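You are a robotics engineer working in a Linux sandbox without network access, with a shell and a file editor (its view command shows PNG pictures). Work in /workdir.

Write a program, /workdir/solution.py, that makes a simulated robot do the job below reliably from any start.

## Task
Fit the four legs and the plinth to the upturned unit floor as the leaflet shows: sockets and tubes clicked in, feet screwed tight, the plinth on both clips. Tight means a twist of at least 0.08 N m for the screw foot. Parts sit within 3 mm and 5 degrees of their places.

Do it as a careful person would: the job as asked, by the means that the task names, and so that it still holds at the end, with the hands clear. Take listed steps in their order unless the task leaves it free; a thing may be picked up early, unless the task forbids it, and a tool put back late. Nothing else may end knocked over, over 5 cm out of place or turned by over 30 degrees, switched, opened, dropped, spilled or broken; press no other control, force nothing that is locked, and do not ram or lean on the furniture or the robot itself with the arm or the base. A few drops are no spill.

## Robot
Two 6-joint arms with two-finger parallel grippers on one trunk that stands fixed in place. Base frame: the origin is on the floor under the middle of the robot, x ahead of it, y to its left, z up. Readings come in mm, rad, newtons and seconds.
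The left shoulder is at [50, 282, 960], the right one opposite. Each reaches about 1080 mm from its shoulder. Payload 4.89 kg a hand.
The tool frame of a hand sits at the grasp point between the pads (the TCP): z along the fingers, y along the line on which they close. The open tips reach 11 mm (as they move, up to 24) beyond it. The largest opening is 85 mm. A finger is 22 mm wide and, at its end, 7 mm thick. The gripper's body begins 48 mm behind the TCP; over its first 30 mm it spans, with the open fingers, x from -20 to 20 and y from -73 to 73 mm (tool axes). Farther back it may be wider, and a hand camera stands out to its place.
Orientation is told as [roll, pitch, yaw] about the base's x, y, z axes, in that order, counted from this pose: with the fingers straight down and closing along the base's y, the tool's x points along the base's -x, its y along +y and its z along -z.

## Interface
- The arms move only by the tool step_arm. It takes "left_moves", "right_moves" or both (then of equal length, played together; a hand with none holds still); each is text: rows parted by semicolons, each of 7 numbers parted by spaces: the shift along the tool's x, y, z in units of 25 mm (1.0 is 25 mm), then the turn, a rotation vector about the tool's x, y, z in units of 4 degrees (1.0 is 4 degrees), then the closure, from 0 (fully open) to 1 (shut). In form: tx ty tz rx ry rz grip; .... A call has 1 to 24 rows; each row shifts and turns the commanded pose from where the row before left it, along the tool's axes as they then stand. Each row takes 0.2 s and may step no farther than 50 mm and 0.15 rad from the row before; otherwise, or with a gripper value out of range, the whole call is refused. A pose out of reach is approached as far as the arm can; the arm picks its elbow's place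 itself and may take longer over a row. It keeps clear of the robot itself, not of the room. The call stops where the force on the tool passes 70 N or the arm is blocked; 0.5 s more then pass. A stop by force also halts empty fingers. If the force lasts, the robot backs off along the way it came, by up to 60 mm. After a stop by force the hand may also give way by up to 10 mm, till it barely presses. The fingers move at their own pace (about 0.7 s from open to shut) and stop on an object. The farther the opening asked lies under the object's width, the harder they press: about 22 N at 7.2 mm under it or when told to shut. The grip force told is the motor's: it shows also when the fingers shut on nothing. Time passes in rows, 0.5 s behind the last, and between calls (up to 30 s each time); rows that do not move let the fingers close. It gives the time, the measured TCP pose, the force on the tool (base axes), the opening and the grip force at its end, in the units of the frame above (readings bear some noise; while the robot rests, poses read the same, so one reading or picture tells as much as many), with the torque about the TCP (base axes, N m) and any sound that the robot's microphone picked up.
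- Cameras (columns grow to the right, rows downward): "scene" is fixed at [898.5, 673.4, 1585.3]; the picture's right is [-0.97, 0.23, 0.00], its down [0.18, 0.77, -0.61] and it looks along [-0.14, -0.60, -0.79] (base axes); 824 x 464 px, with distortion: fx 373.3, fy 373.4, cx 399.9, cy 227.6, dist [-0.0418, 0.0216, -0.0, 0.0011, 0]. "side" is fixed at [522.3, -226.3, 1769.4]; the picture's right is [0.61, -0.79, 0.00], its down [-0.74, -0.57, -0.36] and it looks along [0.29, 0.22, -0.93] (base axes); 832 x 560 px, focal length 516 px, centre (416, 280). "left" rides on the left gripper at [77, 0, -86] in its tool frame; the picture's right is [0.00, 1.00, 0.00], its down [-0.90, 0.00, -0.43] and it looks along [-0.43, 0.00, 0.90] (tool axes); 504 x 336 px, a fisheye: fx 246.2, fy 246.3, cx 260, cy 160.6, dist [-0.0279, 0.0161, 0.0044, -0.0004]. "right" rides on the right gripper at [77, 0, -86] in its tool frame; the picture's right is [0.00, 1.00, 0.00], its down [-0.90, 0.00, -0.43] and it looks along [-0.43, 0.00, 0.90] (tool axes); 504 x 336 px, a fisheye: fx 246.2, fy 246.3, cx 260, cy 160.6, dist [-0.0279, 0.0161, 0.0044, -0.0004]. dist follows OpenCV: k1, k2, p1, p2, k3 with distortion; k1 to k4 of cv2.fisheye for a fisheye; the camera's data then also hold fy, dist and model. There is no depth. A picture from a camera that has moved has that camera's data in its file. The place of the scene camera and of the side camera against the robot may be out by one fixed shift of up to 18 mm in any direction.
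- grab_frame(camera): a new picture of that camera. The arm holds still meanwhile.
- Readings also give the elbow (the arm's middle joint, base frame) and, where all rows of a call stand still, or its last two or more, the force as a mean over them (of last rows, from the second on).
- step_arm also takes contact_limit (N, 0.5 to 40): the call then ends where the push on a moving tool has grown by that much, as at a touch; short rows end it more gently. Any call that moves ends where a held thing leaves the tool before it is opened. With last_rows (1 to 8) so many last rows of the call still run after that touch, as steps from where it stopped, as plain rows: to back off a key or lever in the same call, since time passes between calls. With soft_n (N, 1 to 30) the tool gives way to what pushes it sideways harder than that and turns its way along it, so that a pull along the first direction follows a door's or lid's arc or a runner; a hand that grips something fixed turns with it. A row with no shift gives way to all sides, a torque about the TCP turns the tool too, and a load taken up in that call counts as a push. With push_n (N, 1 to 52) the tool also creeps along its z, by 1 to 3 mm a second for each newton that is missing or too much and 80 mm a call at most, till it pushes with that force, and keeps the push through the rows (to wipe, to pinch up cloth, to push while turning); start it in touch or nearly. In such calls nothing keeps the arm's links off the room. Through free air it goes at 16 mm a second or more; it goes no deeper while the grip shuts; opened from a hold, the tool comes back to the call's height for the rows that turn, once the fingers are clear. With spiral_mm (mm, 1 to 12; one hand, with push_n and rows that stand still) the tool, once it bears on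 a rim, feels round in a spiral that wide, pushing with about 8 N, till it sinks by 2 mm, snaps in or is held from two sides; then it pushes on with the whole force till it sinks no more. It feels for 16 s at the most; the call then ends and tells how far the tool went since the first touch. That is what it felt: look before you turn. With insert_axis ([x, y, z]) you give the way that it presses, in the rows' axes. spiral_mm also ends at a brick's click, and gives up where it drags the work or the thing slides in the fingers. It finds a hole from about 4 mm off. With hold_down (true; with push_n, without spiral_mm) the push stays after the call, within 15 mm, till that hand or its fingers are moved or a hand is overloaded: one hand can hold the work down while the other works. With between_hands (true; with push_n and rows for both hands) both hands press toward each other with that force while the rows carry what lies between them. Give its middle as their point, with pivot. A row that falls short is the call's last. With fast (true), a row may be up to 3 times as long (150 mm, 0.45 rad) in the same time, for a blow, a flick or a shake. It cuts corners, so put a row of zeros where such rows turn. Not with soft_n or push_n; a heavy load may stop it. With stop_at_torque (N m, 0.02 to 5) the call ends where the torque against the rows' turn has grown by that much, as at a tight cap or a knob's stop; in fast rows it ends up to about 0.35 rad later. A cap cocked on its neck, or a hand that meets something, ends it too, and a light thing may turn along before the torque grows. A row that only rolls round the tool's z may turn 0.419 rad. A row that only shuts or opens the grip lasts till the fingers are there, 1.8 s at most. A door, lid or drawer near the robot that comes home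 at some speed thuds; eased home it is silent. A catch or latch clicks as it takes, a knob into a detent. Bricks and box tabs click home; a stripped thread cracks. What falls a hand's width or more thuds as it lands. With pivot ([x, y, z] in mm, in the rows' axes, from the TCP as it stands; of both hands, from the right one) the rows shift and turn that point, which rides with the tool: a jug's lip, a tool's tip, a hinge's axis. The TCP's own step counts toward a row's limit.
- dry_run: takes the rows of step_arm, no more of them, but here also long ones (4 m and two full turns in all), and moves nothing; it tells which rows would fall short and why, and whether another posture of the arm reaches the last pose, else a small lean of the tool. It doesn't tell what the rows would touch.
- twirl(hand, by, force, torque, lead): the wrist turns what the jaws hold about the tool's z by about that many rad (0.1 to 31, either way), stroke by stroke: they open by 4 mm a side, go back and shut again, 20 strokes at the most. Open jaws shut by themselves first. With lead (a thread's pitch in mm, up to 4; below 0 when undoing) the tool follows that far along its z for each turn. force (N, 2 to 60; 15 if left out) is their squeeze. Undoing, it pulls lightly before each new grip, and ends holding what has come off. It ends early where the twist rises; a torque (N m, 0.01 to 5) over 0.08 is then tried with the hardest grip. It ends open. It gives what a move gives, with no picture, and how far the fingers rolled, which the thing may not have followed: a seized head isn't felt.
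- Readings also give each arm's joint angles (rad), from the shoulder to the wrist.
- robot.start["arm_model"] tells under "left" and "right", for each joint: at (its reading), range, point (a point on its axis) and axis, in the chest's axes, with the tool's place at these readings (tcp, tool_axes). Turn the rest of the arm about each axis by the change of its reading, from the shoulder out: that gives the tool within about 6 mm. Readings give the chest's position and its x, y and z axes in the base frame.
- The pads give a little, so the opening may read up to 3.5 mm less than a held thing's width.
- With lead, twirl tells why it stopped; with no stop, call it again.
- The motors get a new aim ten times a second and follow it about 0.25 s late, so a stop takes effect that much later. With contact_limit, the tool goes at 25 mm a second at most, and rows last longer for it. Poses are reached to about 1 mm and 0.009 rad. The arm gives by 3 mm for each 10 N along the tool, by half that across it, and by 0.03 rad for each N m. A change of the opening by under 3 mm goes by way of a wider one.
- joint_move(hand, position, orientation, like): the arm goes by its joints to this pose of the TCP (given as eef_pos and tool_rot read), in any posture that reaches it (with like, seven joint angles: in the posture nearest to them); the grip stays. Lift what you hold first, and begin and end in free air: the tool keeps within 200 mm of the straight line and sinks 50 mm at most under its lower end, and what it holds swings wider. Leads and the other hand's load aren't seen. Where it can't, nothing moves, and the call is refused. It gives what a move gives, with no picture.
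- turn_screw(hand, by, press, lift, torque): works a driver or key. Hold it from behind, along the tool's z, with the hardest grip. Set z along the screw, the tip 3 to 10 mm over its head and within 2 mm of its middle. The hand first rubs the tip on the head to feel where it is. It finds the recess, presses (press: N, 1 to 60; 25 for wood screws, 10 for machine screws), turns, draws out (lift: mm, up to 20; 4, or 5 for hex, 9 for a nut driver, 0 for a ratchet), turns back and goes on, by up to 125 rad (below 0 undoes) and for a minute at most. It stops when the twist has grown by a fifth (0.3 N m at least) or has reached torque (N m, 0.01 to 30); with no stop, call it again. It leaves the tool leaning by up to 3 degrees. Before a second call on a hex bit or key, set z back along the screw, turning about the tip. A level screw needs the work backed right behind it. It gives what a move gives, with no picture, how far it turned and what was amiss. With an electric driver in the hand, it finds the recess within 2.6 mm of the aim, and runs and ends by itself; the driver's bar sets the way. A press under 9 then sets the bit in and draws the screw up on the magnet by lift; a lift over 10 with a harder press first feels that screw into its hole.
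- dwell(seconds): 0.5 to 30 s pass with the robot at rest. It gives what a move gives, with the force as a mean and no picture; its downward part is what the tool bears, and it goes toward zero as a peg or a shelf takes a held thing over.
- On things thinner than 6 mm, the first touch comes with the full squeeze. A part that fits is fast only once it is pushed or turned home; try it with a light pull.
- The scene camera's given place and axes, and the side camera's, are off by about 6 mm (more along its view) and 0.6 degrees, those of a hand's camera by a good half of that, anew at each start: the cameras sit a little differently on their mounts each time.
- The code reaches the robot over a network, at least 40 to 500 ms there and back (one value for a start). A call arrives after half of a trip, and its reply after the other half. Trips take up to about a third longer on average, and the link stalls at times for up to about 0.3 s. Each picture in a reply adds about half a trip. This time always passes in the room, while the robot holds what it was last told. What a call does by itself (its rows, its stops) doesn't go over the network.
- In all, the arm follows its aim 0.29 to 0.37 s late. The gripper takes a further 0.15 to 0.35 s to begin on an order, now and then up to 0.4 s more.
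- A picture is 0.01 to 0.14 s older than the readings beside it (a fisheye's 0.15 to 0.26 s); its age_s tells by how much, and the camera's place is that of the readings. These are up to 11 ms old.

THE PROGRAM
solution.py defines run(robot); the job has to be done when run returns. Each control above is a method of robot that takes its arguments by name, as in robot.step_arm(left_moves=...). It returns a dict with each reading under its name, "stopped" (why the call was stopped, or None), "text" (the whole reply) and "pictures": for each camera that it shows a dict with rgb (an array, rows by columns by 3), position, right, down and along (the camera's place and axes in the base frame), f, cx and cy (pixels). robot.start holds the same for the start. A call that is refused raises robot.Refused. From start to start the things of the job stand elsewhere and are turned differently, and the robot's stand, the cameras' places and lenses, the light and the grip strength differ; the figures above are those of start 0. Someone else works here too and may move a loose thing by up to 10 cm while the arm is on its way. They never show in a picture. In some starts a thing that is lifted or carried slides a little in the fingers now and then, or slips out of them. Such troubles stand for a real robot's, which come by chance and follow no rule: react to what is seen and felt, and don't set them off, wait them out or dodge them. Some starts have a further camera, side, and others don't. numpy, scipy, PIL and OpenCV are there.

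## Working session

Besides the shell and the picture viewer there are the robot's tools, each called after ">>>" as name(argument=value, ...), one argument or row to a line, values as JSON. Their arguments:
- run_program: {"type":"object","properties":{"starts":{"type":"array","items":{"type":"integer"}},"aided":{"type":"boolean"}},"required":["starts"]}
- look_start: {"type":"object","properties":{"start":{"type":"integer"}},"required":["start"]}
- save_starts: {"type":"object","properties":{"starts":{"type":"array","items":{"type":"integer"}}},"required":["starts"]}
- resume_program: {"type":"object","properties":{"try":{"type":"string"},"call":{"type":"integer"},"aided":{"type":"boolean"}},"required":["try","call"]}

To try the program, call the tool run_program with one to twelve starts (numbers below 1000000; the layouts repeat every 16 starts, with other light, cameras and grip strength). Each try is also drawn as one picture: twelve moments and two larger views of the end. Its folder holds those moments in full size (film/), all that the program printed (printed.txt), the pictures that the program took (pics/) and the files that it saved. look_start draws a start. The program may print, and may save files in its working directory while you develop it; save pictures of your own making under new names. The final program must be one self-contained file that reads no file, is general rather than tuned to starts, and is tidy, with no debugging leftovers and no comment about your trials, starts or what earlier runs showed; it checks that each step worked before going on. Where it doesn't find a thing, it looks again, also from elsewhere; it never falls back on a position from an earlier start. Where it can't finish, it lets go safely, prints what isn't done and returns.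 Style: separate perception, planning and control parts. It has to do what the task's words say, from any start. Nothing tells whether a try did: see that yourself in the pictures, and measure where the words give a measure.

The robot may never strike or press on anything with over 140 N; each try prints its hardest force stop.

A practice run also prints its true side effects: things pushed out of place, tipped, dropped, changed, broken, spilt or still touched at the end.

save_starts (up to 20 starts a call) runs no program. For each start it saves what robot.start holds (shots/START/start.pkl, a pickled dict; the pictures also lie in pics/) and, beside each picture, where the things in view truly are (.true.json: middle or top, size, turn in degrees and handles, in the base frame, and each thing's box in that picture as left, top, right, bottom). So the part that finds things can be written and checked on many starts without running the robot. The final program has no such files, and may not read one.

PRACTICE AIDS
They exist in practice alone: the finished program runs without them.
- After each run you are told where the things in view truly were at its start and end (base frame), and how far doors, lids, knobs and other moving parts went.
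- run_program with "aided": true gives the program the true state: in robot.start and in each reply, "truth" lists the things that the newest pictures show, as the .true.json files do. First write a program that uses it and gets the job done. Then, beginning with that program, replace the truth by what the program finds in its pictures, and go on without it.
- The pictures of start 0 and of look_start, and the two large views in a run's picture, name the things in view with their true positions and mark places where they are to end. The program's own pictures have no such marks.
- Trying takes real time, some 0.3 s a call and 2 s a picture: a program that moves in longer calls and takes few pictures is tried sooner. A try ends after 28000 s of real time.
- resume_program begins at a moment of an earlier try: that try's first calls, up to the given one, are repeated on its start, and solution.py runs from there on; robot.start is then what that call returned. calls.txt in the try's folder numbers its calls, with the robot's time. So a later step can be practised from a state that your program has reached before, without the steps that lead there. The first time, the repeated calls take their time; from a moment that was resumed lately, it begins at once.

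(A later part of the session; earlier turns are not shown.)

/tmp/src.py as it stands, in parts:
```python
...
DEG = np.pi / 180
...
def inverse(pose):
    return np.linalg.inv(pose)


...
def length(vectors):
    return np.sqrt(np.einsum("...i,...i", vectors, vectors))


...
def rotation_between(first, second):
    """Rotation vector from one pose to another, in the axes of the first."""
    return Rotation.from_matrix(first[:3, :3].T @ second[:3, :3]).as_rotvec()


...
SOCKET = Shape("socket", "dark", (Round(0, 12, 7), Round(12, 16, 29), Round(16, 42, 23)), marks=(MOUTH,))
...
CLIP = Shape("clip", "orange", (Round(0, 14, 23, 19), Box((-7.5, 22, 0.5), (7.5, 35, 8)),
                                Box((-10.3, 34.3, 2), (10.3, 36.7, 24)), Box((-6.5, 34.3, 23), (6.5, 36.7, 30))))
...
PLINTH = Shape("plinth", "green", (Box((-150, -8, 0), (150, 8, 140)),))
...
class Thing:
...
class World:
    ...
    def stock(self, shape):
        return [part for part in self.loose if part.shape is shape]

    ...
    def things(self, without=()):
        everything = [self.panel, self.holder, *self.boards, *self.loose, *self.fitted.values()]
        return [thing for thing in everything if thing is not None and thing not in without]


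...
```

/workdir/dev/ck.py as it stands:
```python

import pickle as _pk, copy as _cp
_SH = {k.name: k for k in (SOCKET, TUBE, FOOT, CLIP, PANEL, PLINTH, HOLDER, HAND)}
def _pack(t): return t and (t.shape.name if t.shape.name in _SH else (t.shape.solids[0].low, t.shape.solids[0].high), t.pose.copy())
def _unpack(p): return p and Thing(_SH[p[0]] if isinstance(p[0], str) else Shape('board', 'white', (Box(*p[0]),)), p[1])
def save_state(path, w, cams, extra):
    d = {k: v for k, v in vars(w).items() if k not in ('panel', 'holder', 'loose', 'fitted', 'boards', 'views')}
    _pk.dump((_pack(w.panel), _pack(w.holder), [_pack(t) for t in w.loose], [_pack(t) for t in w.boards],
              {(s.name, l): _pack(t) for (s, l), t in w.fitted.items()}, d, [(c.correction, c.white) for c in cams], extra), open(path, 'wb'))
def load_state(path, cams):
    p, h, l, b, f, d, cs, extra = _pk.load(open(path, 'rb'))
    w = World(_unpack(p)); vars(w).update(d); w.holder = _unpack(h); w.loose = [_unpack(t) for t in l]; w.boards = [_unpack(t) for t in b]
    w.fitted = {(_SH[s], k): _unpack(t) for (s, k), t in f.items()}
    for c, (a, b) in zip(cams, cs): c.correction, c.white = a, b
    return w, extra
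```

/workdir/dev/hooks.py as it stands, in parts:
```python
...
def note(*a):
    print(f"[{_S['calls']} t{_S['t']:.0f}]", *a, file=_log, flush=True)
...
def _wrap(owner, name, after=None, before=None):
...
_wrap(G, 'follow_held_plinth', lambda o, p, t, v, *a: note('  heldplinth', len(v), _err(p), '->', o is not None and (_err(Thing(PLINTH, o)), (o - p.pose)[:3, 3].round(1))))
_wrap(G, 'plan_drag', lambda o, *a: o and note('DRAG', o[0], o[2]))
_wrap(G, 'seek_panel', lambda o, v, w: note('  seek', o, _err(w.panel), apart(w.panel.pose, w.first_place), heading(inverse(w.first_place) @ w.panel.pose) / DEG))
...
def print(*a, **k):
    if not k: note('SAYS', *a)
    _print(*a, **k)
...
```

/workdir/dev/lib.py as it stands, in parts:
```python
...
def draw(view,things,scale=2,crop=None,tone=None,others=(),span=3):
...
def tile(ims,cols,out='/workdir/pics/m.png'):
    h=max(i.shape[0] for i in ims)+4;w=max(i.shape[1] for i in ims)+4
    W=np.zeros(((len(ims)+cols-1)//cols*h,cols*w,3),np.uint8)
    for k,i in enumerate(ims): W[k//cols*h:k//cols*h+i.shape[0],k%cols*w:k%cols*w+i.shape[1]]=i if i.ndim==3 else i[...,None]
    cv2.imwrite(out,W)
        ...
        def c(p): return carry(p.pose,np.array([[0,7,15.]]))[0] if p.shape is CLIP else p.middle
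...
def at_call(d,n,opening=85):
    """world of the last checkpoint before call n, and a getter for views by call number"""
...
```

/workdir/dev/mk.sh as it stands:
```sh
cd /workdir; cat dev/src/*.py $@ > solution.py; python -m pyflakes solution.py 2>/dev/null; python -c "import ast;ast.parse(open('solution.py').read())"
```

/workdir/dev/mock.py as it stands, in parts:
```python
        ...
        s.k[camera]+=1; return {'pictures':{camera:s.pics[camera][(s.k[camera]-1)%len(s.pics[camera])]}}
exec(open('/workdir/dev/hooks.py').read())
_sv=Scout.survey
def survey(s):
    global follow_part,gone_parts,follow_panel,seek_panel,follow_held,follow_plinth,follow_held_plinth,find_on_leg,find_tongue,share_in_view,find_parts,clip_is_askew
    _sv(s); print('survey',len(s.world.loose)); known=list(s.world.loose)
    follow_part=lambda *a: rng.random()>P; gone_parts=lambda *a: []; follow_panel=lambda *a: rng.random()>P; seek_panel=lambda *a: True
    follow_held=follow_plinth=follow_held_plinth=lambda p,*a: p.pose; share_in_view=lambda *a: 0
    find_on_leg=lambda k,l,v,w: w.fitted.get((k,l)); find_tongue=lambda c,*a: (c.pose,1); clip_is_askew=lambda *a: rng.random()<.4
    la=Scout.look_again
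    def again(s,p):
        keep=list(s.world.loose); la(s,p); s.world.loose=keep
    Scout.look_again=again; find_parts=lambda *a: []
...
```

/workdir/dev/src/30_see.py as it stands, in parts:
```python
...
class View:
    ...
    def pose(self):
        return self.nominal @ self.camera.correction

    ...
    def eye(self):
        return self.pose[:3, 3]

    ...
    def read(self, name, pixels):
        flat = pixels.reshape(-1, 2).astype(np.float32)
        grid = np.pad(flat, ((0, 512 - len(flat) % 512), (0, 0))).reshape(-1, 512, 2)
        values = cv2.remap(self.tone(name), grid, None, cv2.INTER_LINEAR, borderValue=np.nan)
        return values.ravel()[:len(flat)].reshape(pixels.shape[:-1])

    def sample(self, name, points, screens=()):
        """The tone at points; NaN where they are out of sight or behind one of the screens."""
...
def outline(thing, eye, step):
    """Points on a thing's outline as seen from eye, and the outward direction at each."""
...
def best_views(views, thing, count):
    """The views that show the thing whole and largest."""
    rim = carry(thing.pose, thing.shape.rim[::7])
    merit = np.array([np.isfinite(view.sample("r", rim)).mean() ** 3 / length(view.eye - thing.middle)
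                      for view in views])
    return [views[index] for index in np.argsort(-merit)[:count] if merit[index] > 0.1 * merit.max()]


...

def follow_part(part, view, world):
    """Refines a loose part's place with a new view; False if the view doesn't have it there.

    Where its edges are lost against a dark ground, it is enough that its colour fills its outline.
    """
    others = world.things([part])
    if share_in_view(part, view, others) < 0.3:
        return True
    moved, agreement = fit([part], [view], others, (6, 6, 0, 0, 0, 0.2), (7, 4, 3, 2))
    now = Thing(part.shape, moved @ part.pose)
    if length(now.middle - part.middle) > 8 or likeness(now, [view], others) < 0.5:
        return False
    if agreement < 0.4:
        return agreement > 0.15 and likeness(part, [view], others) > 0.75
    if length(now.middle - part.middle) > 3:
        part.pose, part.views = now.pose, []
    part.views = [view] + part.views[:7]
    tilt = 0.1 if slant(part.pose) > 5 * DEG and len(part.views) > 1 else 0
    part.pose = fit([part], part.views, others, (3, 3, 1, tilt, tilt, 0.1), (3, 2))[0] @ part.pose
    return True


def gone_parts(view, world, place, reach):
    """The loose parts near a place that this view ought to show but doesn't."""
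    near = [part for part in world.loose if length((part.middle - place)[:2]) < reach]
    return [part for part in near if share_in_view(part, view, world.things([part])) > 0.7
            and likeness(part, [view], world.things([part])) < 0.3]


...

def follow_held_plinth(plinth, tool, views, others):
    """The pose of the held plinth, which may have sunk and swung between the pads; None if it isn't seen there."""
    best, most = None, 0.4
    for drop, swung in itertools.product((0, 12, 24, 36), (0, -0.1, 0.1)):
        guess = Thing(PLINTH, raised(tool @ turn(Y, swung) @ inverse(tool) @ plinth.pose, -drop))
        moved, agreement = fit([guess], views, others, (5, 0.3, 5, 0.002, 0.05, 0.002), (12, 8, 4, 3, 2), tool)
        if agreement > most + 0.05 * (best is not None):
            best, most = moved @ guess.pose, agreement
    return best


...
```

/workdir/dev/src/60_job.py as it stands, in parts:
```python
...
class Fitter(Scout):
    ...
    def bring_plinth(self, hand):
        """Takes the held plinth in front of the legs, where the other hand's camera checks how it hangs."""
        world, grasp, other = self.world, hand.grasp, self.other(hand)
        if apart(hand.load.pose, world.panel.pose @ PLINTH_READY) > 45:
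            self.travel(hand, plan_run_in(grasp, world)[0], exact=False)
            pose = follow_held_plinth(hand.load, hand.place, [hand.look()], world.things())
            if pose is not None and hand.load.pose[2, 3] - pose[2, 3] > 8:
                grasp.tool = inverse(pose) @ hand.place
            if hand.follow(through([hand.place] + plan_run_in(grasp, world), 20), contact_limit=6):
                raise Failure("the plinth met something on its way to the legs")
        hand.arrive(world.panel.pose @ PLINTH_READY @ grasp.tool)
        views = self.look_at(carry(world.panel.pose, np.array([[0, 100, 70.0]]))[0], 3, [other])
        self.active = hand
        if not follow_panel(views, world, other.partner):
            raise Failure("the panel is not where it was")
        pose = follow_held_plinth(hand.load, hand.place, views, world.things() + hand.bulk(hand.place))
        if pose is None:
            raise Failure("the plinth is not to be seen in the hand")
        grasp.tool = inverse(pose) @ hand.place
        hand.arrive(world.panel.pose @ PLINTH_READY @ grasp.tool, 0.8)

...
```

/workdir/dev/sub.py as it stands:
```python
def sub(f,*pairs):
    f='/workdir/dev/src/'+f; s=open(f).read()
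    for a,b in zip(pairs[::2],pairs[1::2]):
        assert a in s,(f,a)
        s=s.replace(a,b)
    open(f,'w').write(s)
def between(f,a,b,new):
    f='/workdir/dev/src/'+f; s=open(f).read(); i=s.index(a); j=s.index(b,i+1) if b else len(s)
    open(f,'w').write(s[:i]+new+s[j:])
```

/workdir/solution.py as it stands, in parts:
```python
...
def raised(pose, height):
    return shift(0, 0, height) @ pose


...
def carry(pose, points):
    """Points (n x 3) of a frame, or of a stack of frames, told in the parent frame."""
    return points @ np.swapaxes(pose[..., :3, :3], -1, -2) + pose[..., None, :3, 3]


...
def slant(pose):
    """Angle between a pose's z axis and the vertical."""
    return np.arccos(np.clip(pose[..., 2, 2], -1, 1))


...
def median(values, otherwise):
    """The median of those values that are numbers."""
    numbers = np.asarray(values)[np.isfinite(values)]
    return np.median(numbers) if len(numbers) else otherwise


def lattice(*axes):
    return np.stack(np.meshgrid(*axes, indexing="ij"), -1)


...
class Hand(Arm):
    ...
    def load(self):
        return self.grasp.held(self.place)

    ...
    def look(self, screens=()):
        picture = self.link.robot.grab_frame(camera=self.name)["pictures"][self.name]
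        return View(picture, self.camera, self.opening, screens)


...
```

View /workdir/pics/m.png

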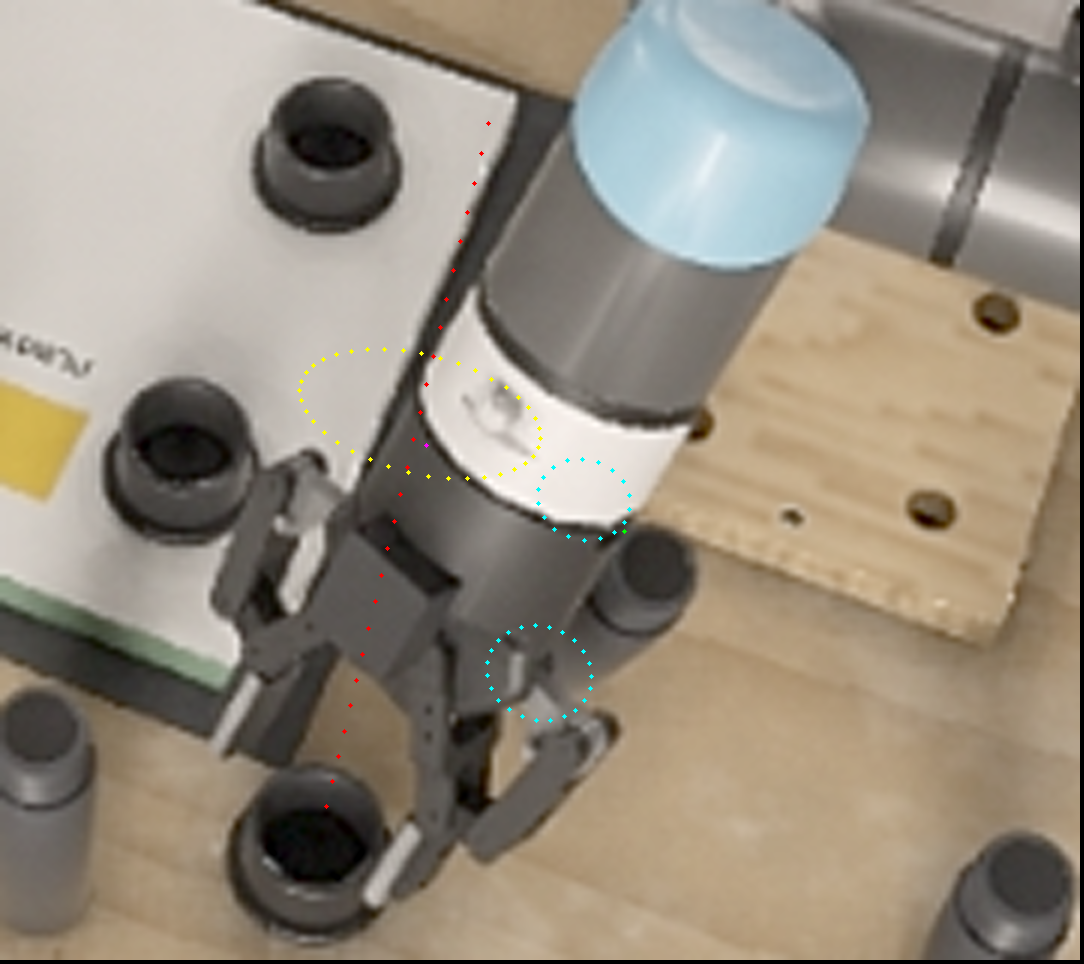

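```bash
cd /workdir; cat > /tmp/a.py <<'E'
exec(open('/workdir/dev/lib.py').read())
w,get=at_call('034_start682',117); s=min(w.stock(SOCKET),key=lambda c:length(c.middle-(998,240,741))); p0=s.pose.copy()
for n in (114,117):
    print(follow_part(s,get(n,62),w), rotation_between(p0,s.pose)/DEG, s.middle, len(s.views))
E
python /tmp/a.py
python - <<'E'
exec(open('/workdir/dev/sub.py').read())
sub('30_see.py','''    Where its edges are lost against a dark ground, it is enough that its colour fills its outline.
    """
    others = world.things([part])
''','''    Where its edges are lost against a dark ground, it is enough that its colour fills its outline.
    The spin of a round part on end cannot be seen, and is left as it is.
    """
    others, spin = world.things([part]), 0.1 * (part.shape in (CLIP, PLINTH) or abs(part.pose[2, 2]) < 0.99)
''','(6, 6, 0, 0, 0, 0.2), (7, 4, 3, 2))','(6, 6, 0, 0, 0, 2 * spin), (7, 4, 3, 2))','(3, 3, 1, tilt, tilt, 0.1)','(3, 3, 1, tilt, tilt, spin)')
E
python /tmp/a.py
cat > /tmp/b.py <<'E'
exec(open('/workdir/dev/lib.py').read())
ims=[]
for s in (512,546,597,631,648,702):
    d=f'034_start{s}'; L=open(f'/workdir/runs/{d}/log.txt').read().split('\n')
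    i=[k for k,l in enumerate(L) if 'PICK plinth' in l][0]; n0=int(L[i].split()[0][1:])
    n1=int([l for l in L if 'heldplinth 1' in l][0].split()[0][1:])
    sees=[int(l.split()[0][1:]) for l in L[i:i+5] if 'see ' in l]
    w,get=at_call(d,n0+1); pl=w.stock(PLINTH)[0]; w.loose=[]
    v=get(n1,16); P=v.tool@inverse(get(sees[-1]).tool)@pl.pose
    ims.append(draw(v,[Thing(PLINTH,P)],1,others=w.things()))
    ims.append(draw(v,[],1,tone='green'))
tile(ims,4)
E
python /tmp/b.py
```

```text
True [ 0.   0.  -0.1] [998.9 240.8 740.9] 1
True [ 0.   0.  -0.1] [998.5 240.9 740.9] 2
True [0. 0. 0.] [998.9 240.8 740.9] 1
True [0. 0. 0.] [998.5 240.9 741. ] 2
```

View /workdir/pics/m.png

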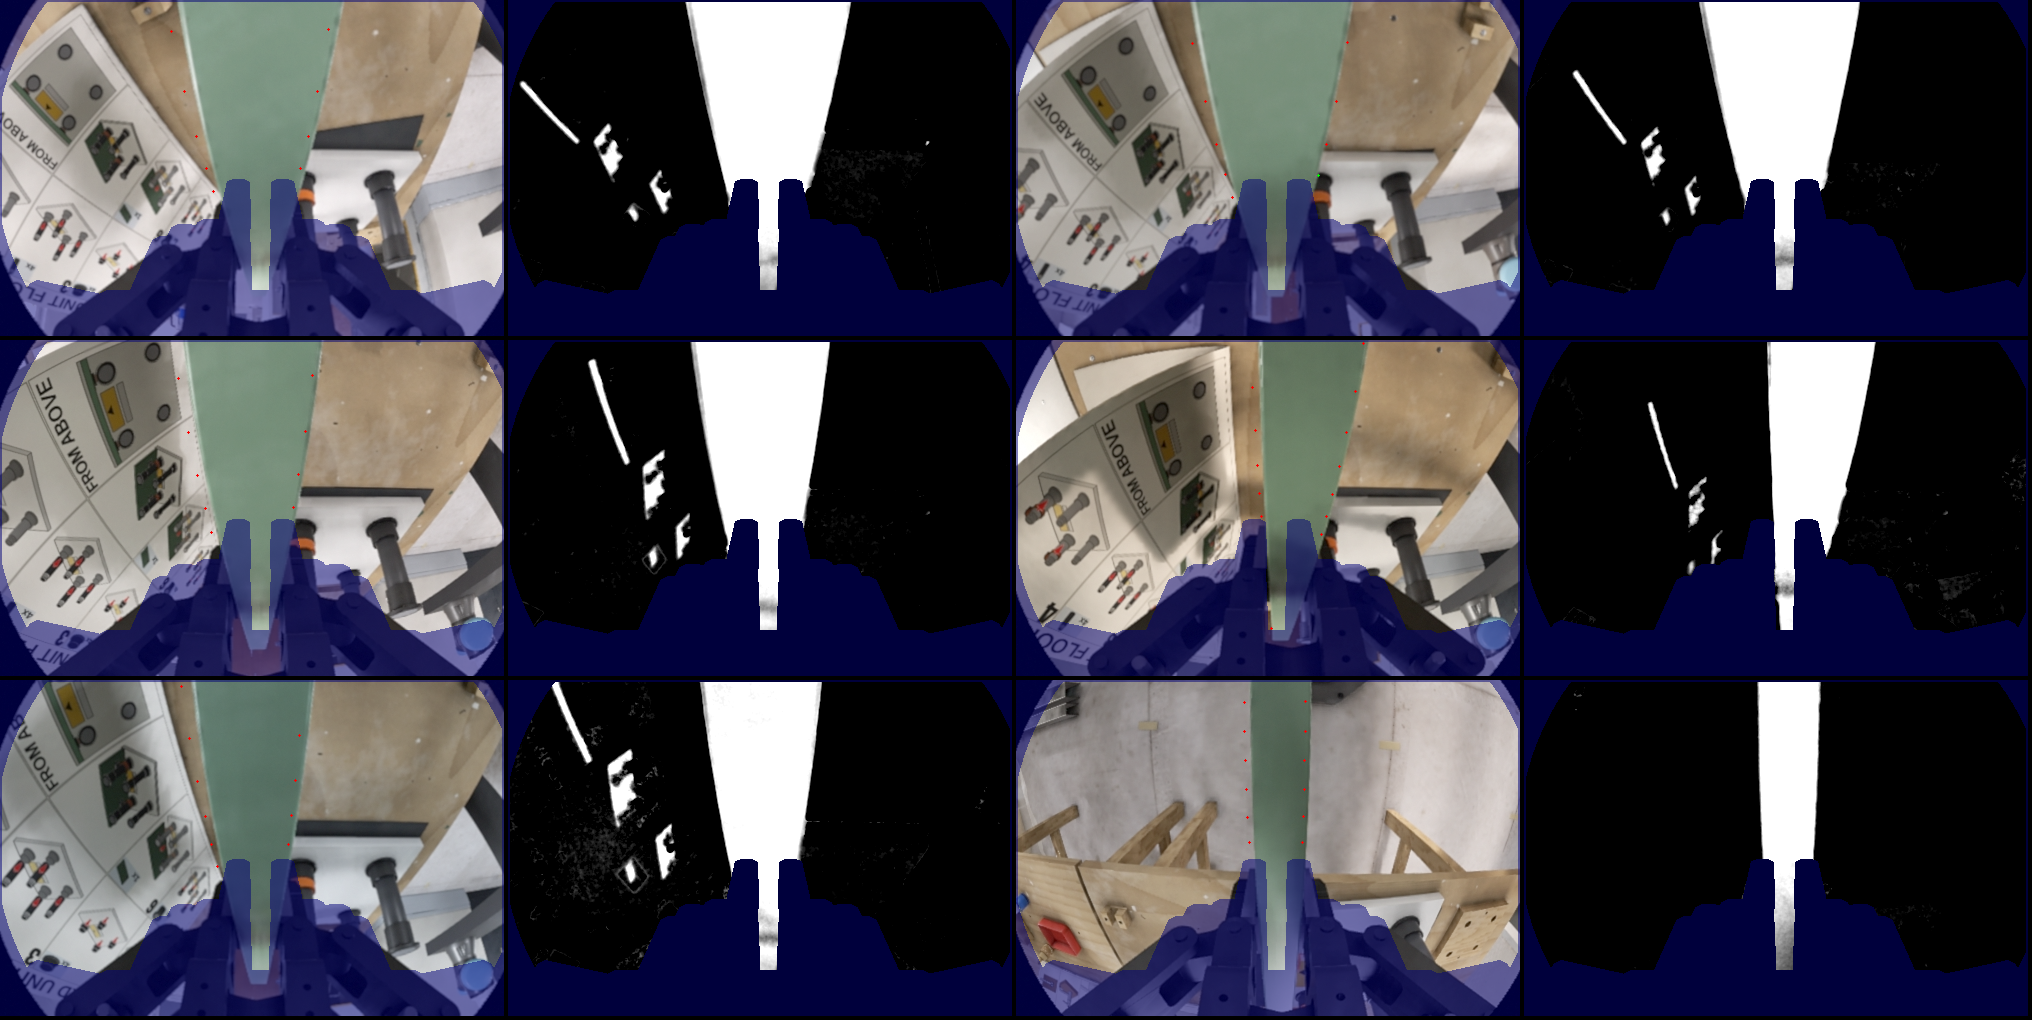

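```bash
cd /workdir; cat > /tmp/a.py <<'E'
exec(open('/workdir/dev/lib.py').read())
src=open('/workdir/runs/034_start682/solution.py').read(); i=src.index('def follow_part'); j=src.index('def gone_parts')
new=follow_part; exec(src[i:j]); old=follow_part
for f in (old,new):
    w,get=at_call('034_start682',117); s=min(w.stock(SOCKET),key=lambda c:length(c.middle-(998,240,741))); p0=s.pose.copy()
    s.views=best_views([get(c) for c in get.calls[:20]],s,7)
    for n in (114,117):
        print(f(s,get(n,62),w), rotation_between(p0,s.pose)/DEG, s.middle, len(s.views), slant(s.pose)/DEG)
E
python /tmp/a.py
python - <<'E'
exec(open('/workdir/dev/sub.py').read())
sub('30_see.py','''def follow_held_plinth(''','''def plinth_sunk(plinth, view):
    """How far the held plinth has sunk between the pads, from how narrow its top looks to the hand's own camera."""
    eye, (_, half, top) = carry(inverse(plinth.pose), view.eye[None])[0], PLINTH.solids[0].high
    across = lattice(eye[0] * np.linspace(0.4, 0.9, 6), np.linspace(-1.5, 1.5, 120) * half, [top])[:, :, 0]
    share = median(1.5 * view.sample("green", carry(plinth.pose, across)).mean(1), 1)
    return (eye[2] - top) * (1 / share - 1) if share > 0.3 else 0.0


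def follow_held_plinth(''','(0, 12, 24, 36), (0, -0.1, 0.1)','(0, 12, -12, 24, 36), (0, -0.1, 0.1)')
sub('60_job.py','''            pose = follow_held_plinth(hand.load, hand.place, [hand.look()], world.things())
            if pose is not None and hand.load.pose[2, 3] - pose[2, 3] > 8:
                grasp.tool = inverse(pose) @ hand.place
''','''            if (sunk := plinth_sunk(hand.load, hand.look())) > 8:
                grasp.tool = raised(grasp.tool, min(sunk, 40))
''')
E
cat > /tmp/b.py <<'E'
exec(open('/workdir/dev/lib.py').read())
for d in sorted(glob.glob('/workdir/runs/034_start*')):
    d=os.path.basename(d); L=open(f'/workdir/runs/{d}/log.txt').read().split('\n')
    i=[k for k,l in enumerate(L) if 'PICK plinth' in l][0]; n0=int(L[i].split()[0][1:])
    n1=int([l for l in L if 'heldplinth 1' in l][0].split()[0][1:])
    sees=[int(l.split()[0][1:]) for l in L[i:i+5] if 'see ' in l]
    w,get=at_call(d,n0+1); pl=w.stock(PLINTH)[0]; w.loose=[]
    v=get(n1,16); P=v.tool@inverse(get(sees[-1]).tool)@pl.pose
    print(d,[round(plinth_sunk(Thing(PLINTH,raised(P,k)),v),1) for k in (0,10,20)],carry(inverse(P),v.eye[None])[0])
E
python /tmp/b.py
```

```text
True [ 0.   0.1 -1.4] [997.6 239.9 739.6] 8 2.1367106432777994
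True [  0.3   1.1 -30.2] [998.2 240.7 741. ] 1 2.1367106432771172
True [0. 0. 0.] [997.6 239.9 739.6] 8 2.1367106432777994
True [0. 0. 0.] [997.6 240.5 741.2] 8 2.1367106432777994
034_start512 [np.float64(1.0), np.float64(11.0), np.float64(0.0)] [122.9  -1.  163.4]
034_start529 [np.float64(1.5), np.float64(11.4), np.float64(21.8)] [ 89.6   3.2 189.4]
034_start546 [np.float64(2.0), np.float64(11.9), np.float64(0.0)] [124.2  -0.7 163. ]
034_start563 [np.float64(2.0), np.float64(11.9), np.float64(19.7)] [ 85.8  -3.4 197.2]
034_start580 [np.float64(0.7), np.float64(9.2), np.float64(0.0)] [125.1  -2.2 161.2]
034_start597 [np.float64(1.5), np.float64(11.2), np.float64(0.0)] [107.1  -1.5 167.9]
034_start614 [np.float64(0.6), np.float64(9.1), np.float64(0.0)] [123.2  -4.  163.1]
034_start631 [np.float64(1.5), np.float64(11.6), np.float64(21.4)] [112.4   4.2 175.6]
034_start648 [np.float64(1.2), np.float64(10.8), np.float64(16.6)] [112.3  -2.3 172.6]
034_start665 [np.float64(42.6), np.float64(50.5), np.float64(58.6)] [-30.9 -72.1 233.2]
034_start682 [np.float64(1.5), np.float64(11.6), np.float64(0.0)] [133.7  -0.  163.7]
034_start702 [np.float64(1.7), np.float64(11.7), np.float64(21.6)] [ 72.5  -0.4 206.4]
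```

```bash
cd /workdir; sed -i 's/follow_held=follow_plinth=follow_held_plinth=lambda p,\*a: p.pose;/follow_held=follow_plinth=follow_held_plinth=lambda p,*a: p.pose; plinth_sunk=lambda *a: 12.*(rng.random()<.3);/; s/follow_held_plinth,find_on_leg/follow_held_plinth,plinth_sunk,find_on_leg/' dev/mock.py
python - <<'E'
s=open('/workdir/dev/hooks.py').read()
s=s.replace("_wrap(G, 'plan_drag'","_wrap(G, 'plinth_sunk', lambda o, *a: note('  sunk', round(o, 1)))\n_wrap(G, 'plan_drag'")
open('/workdir/dev/hooks.py','w').write(s)
E
python dev/shadow.py; python dev/mock.py 9 0.02 3 | tail -2; grep -c CRASH /tmp/mock/log.txt; bash dev/mk.sh dev/ck.py dev/hooks.py
```

```text
unused set() []
long lines []
Done: the four legs and the plinth are fitted.
sim 2168s cpu 39s 1130
0
```

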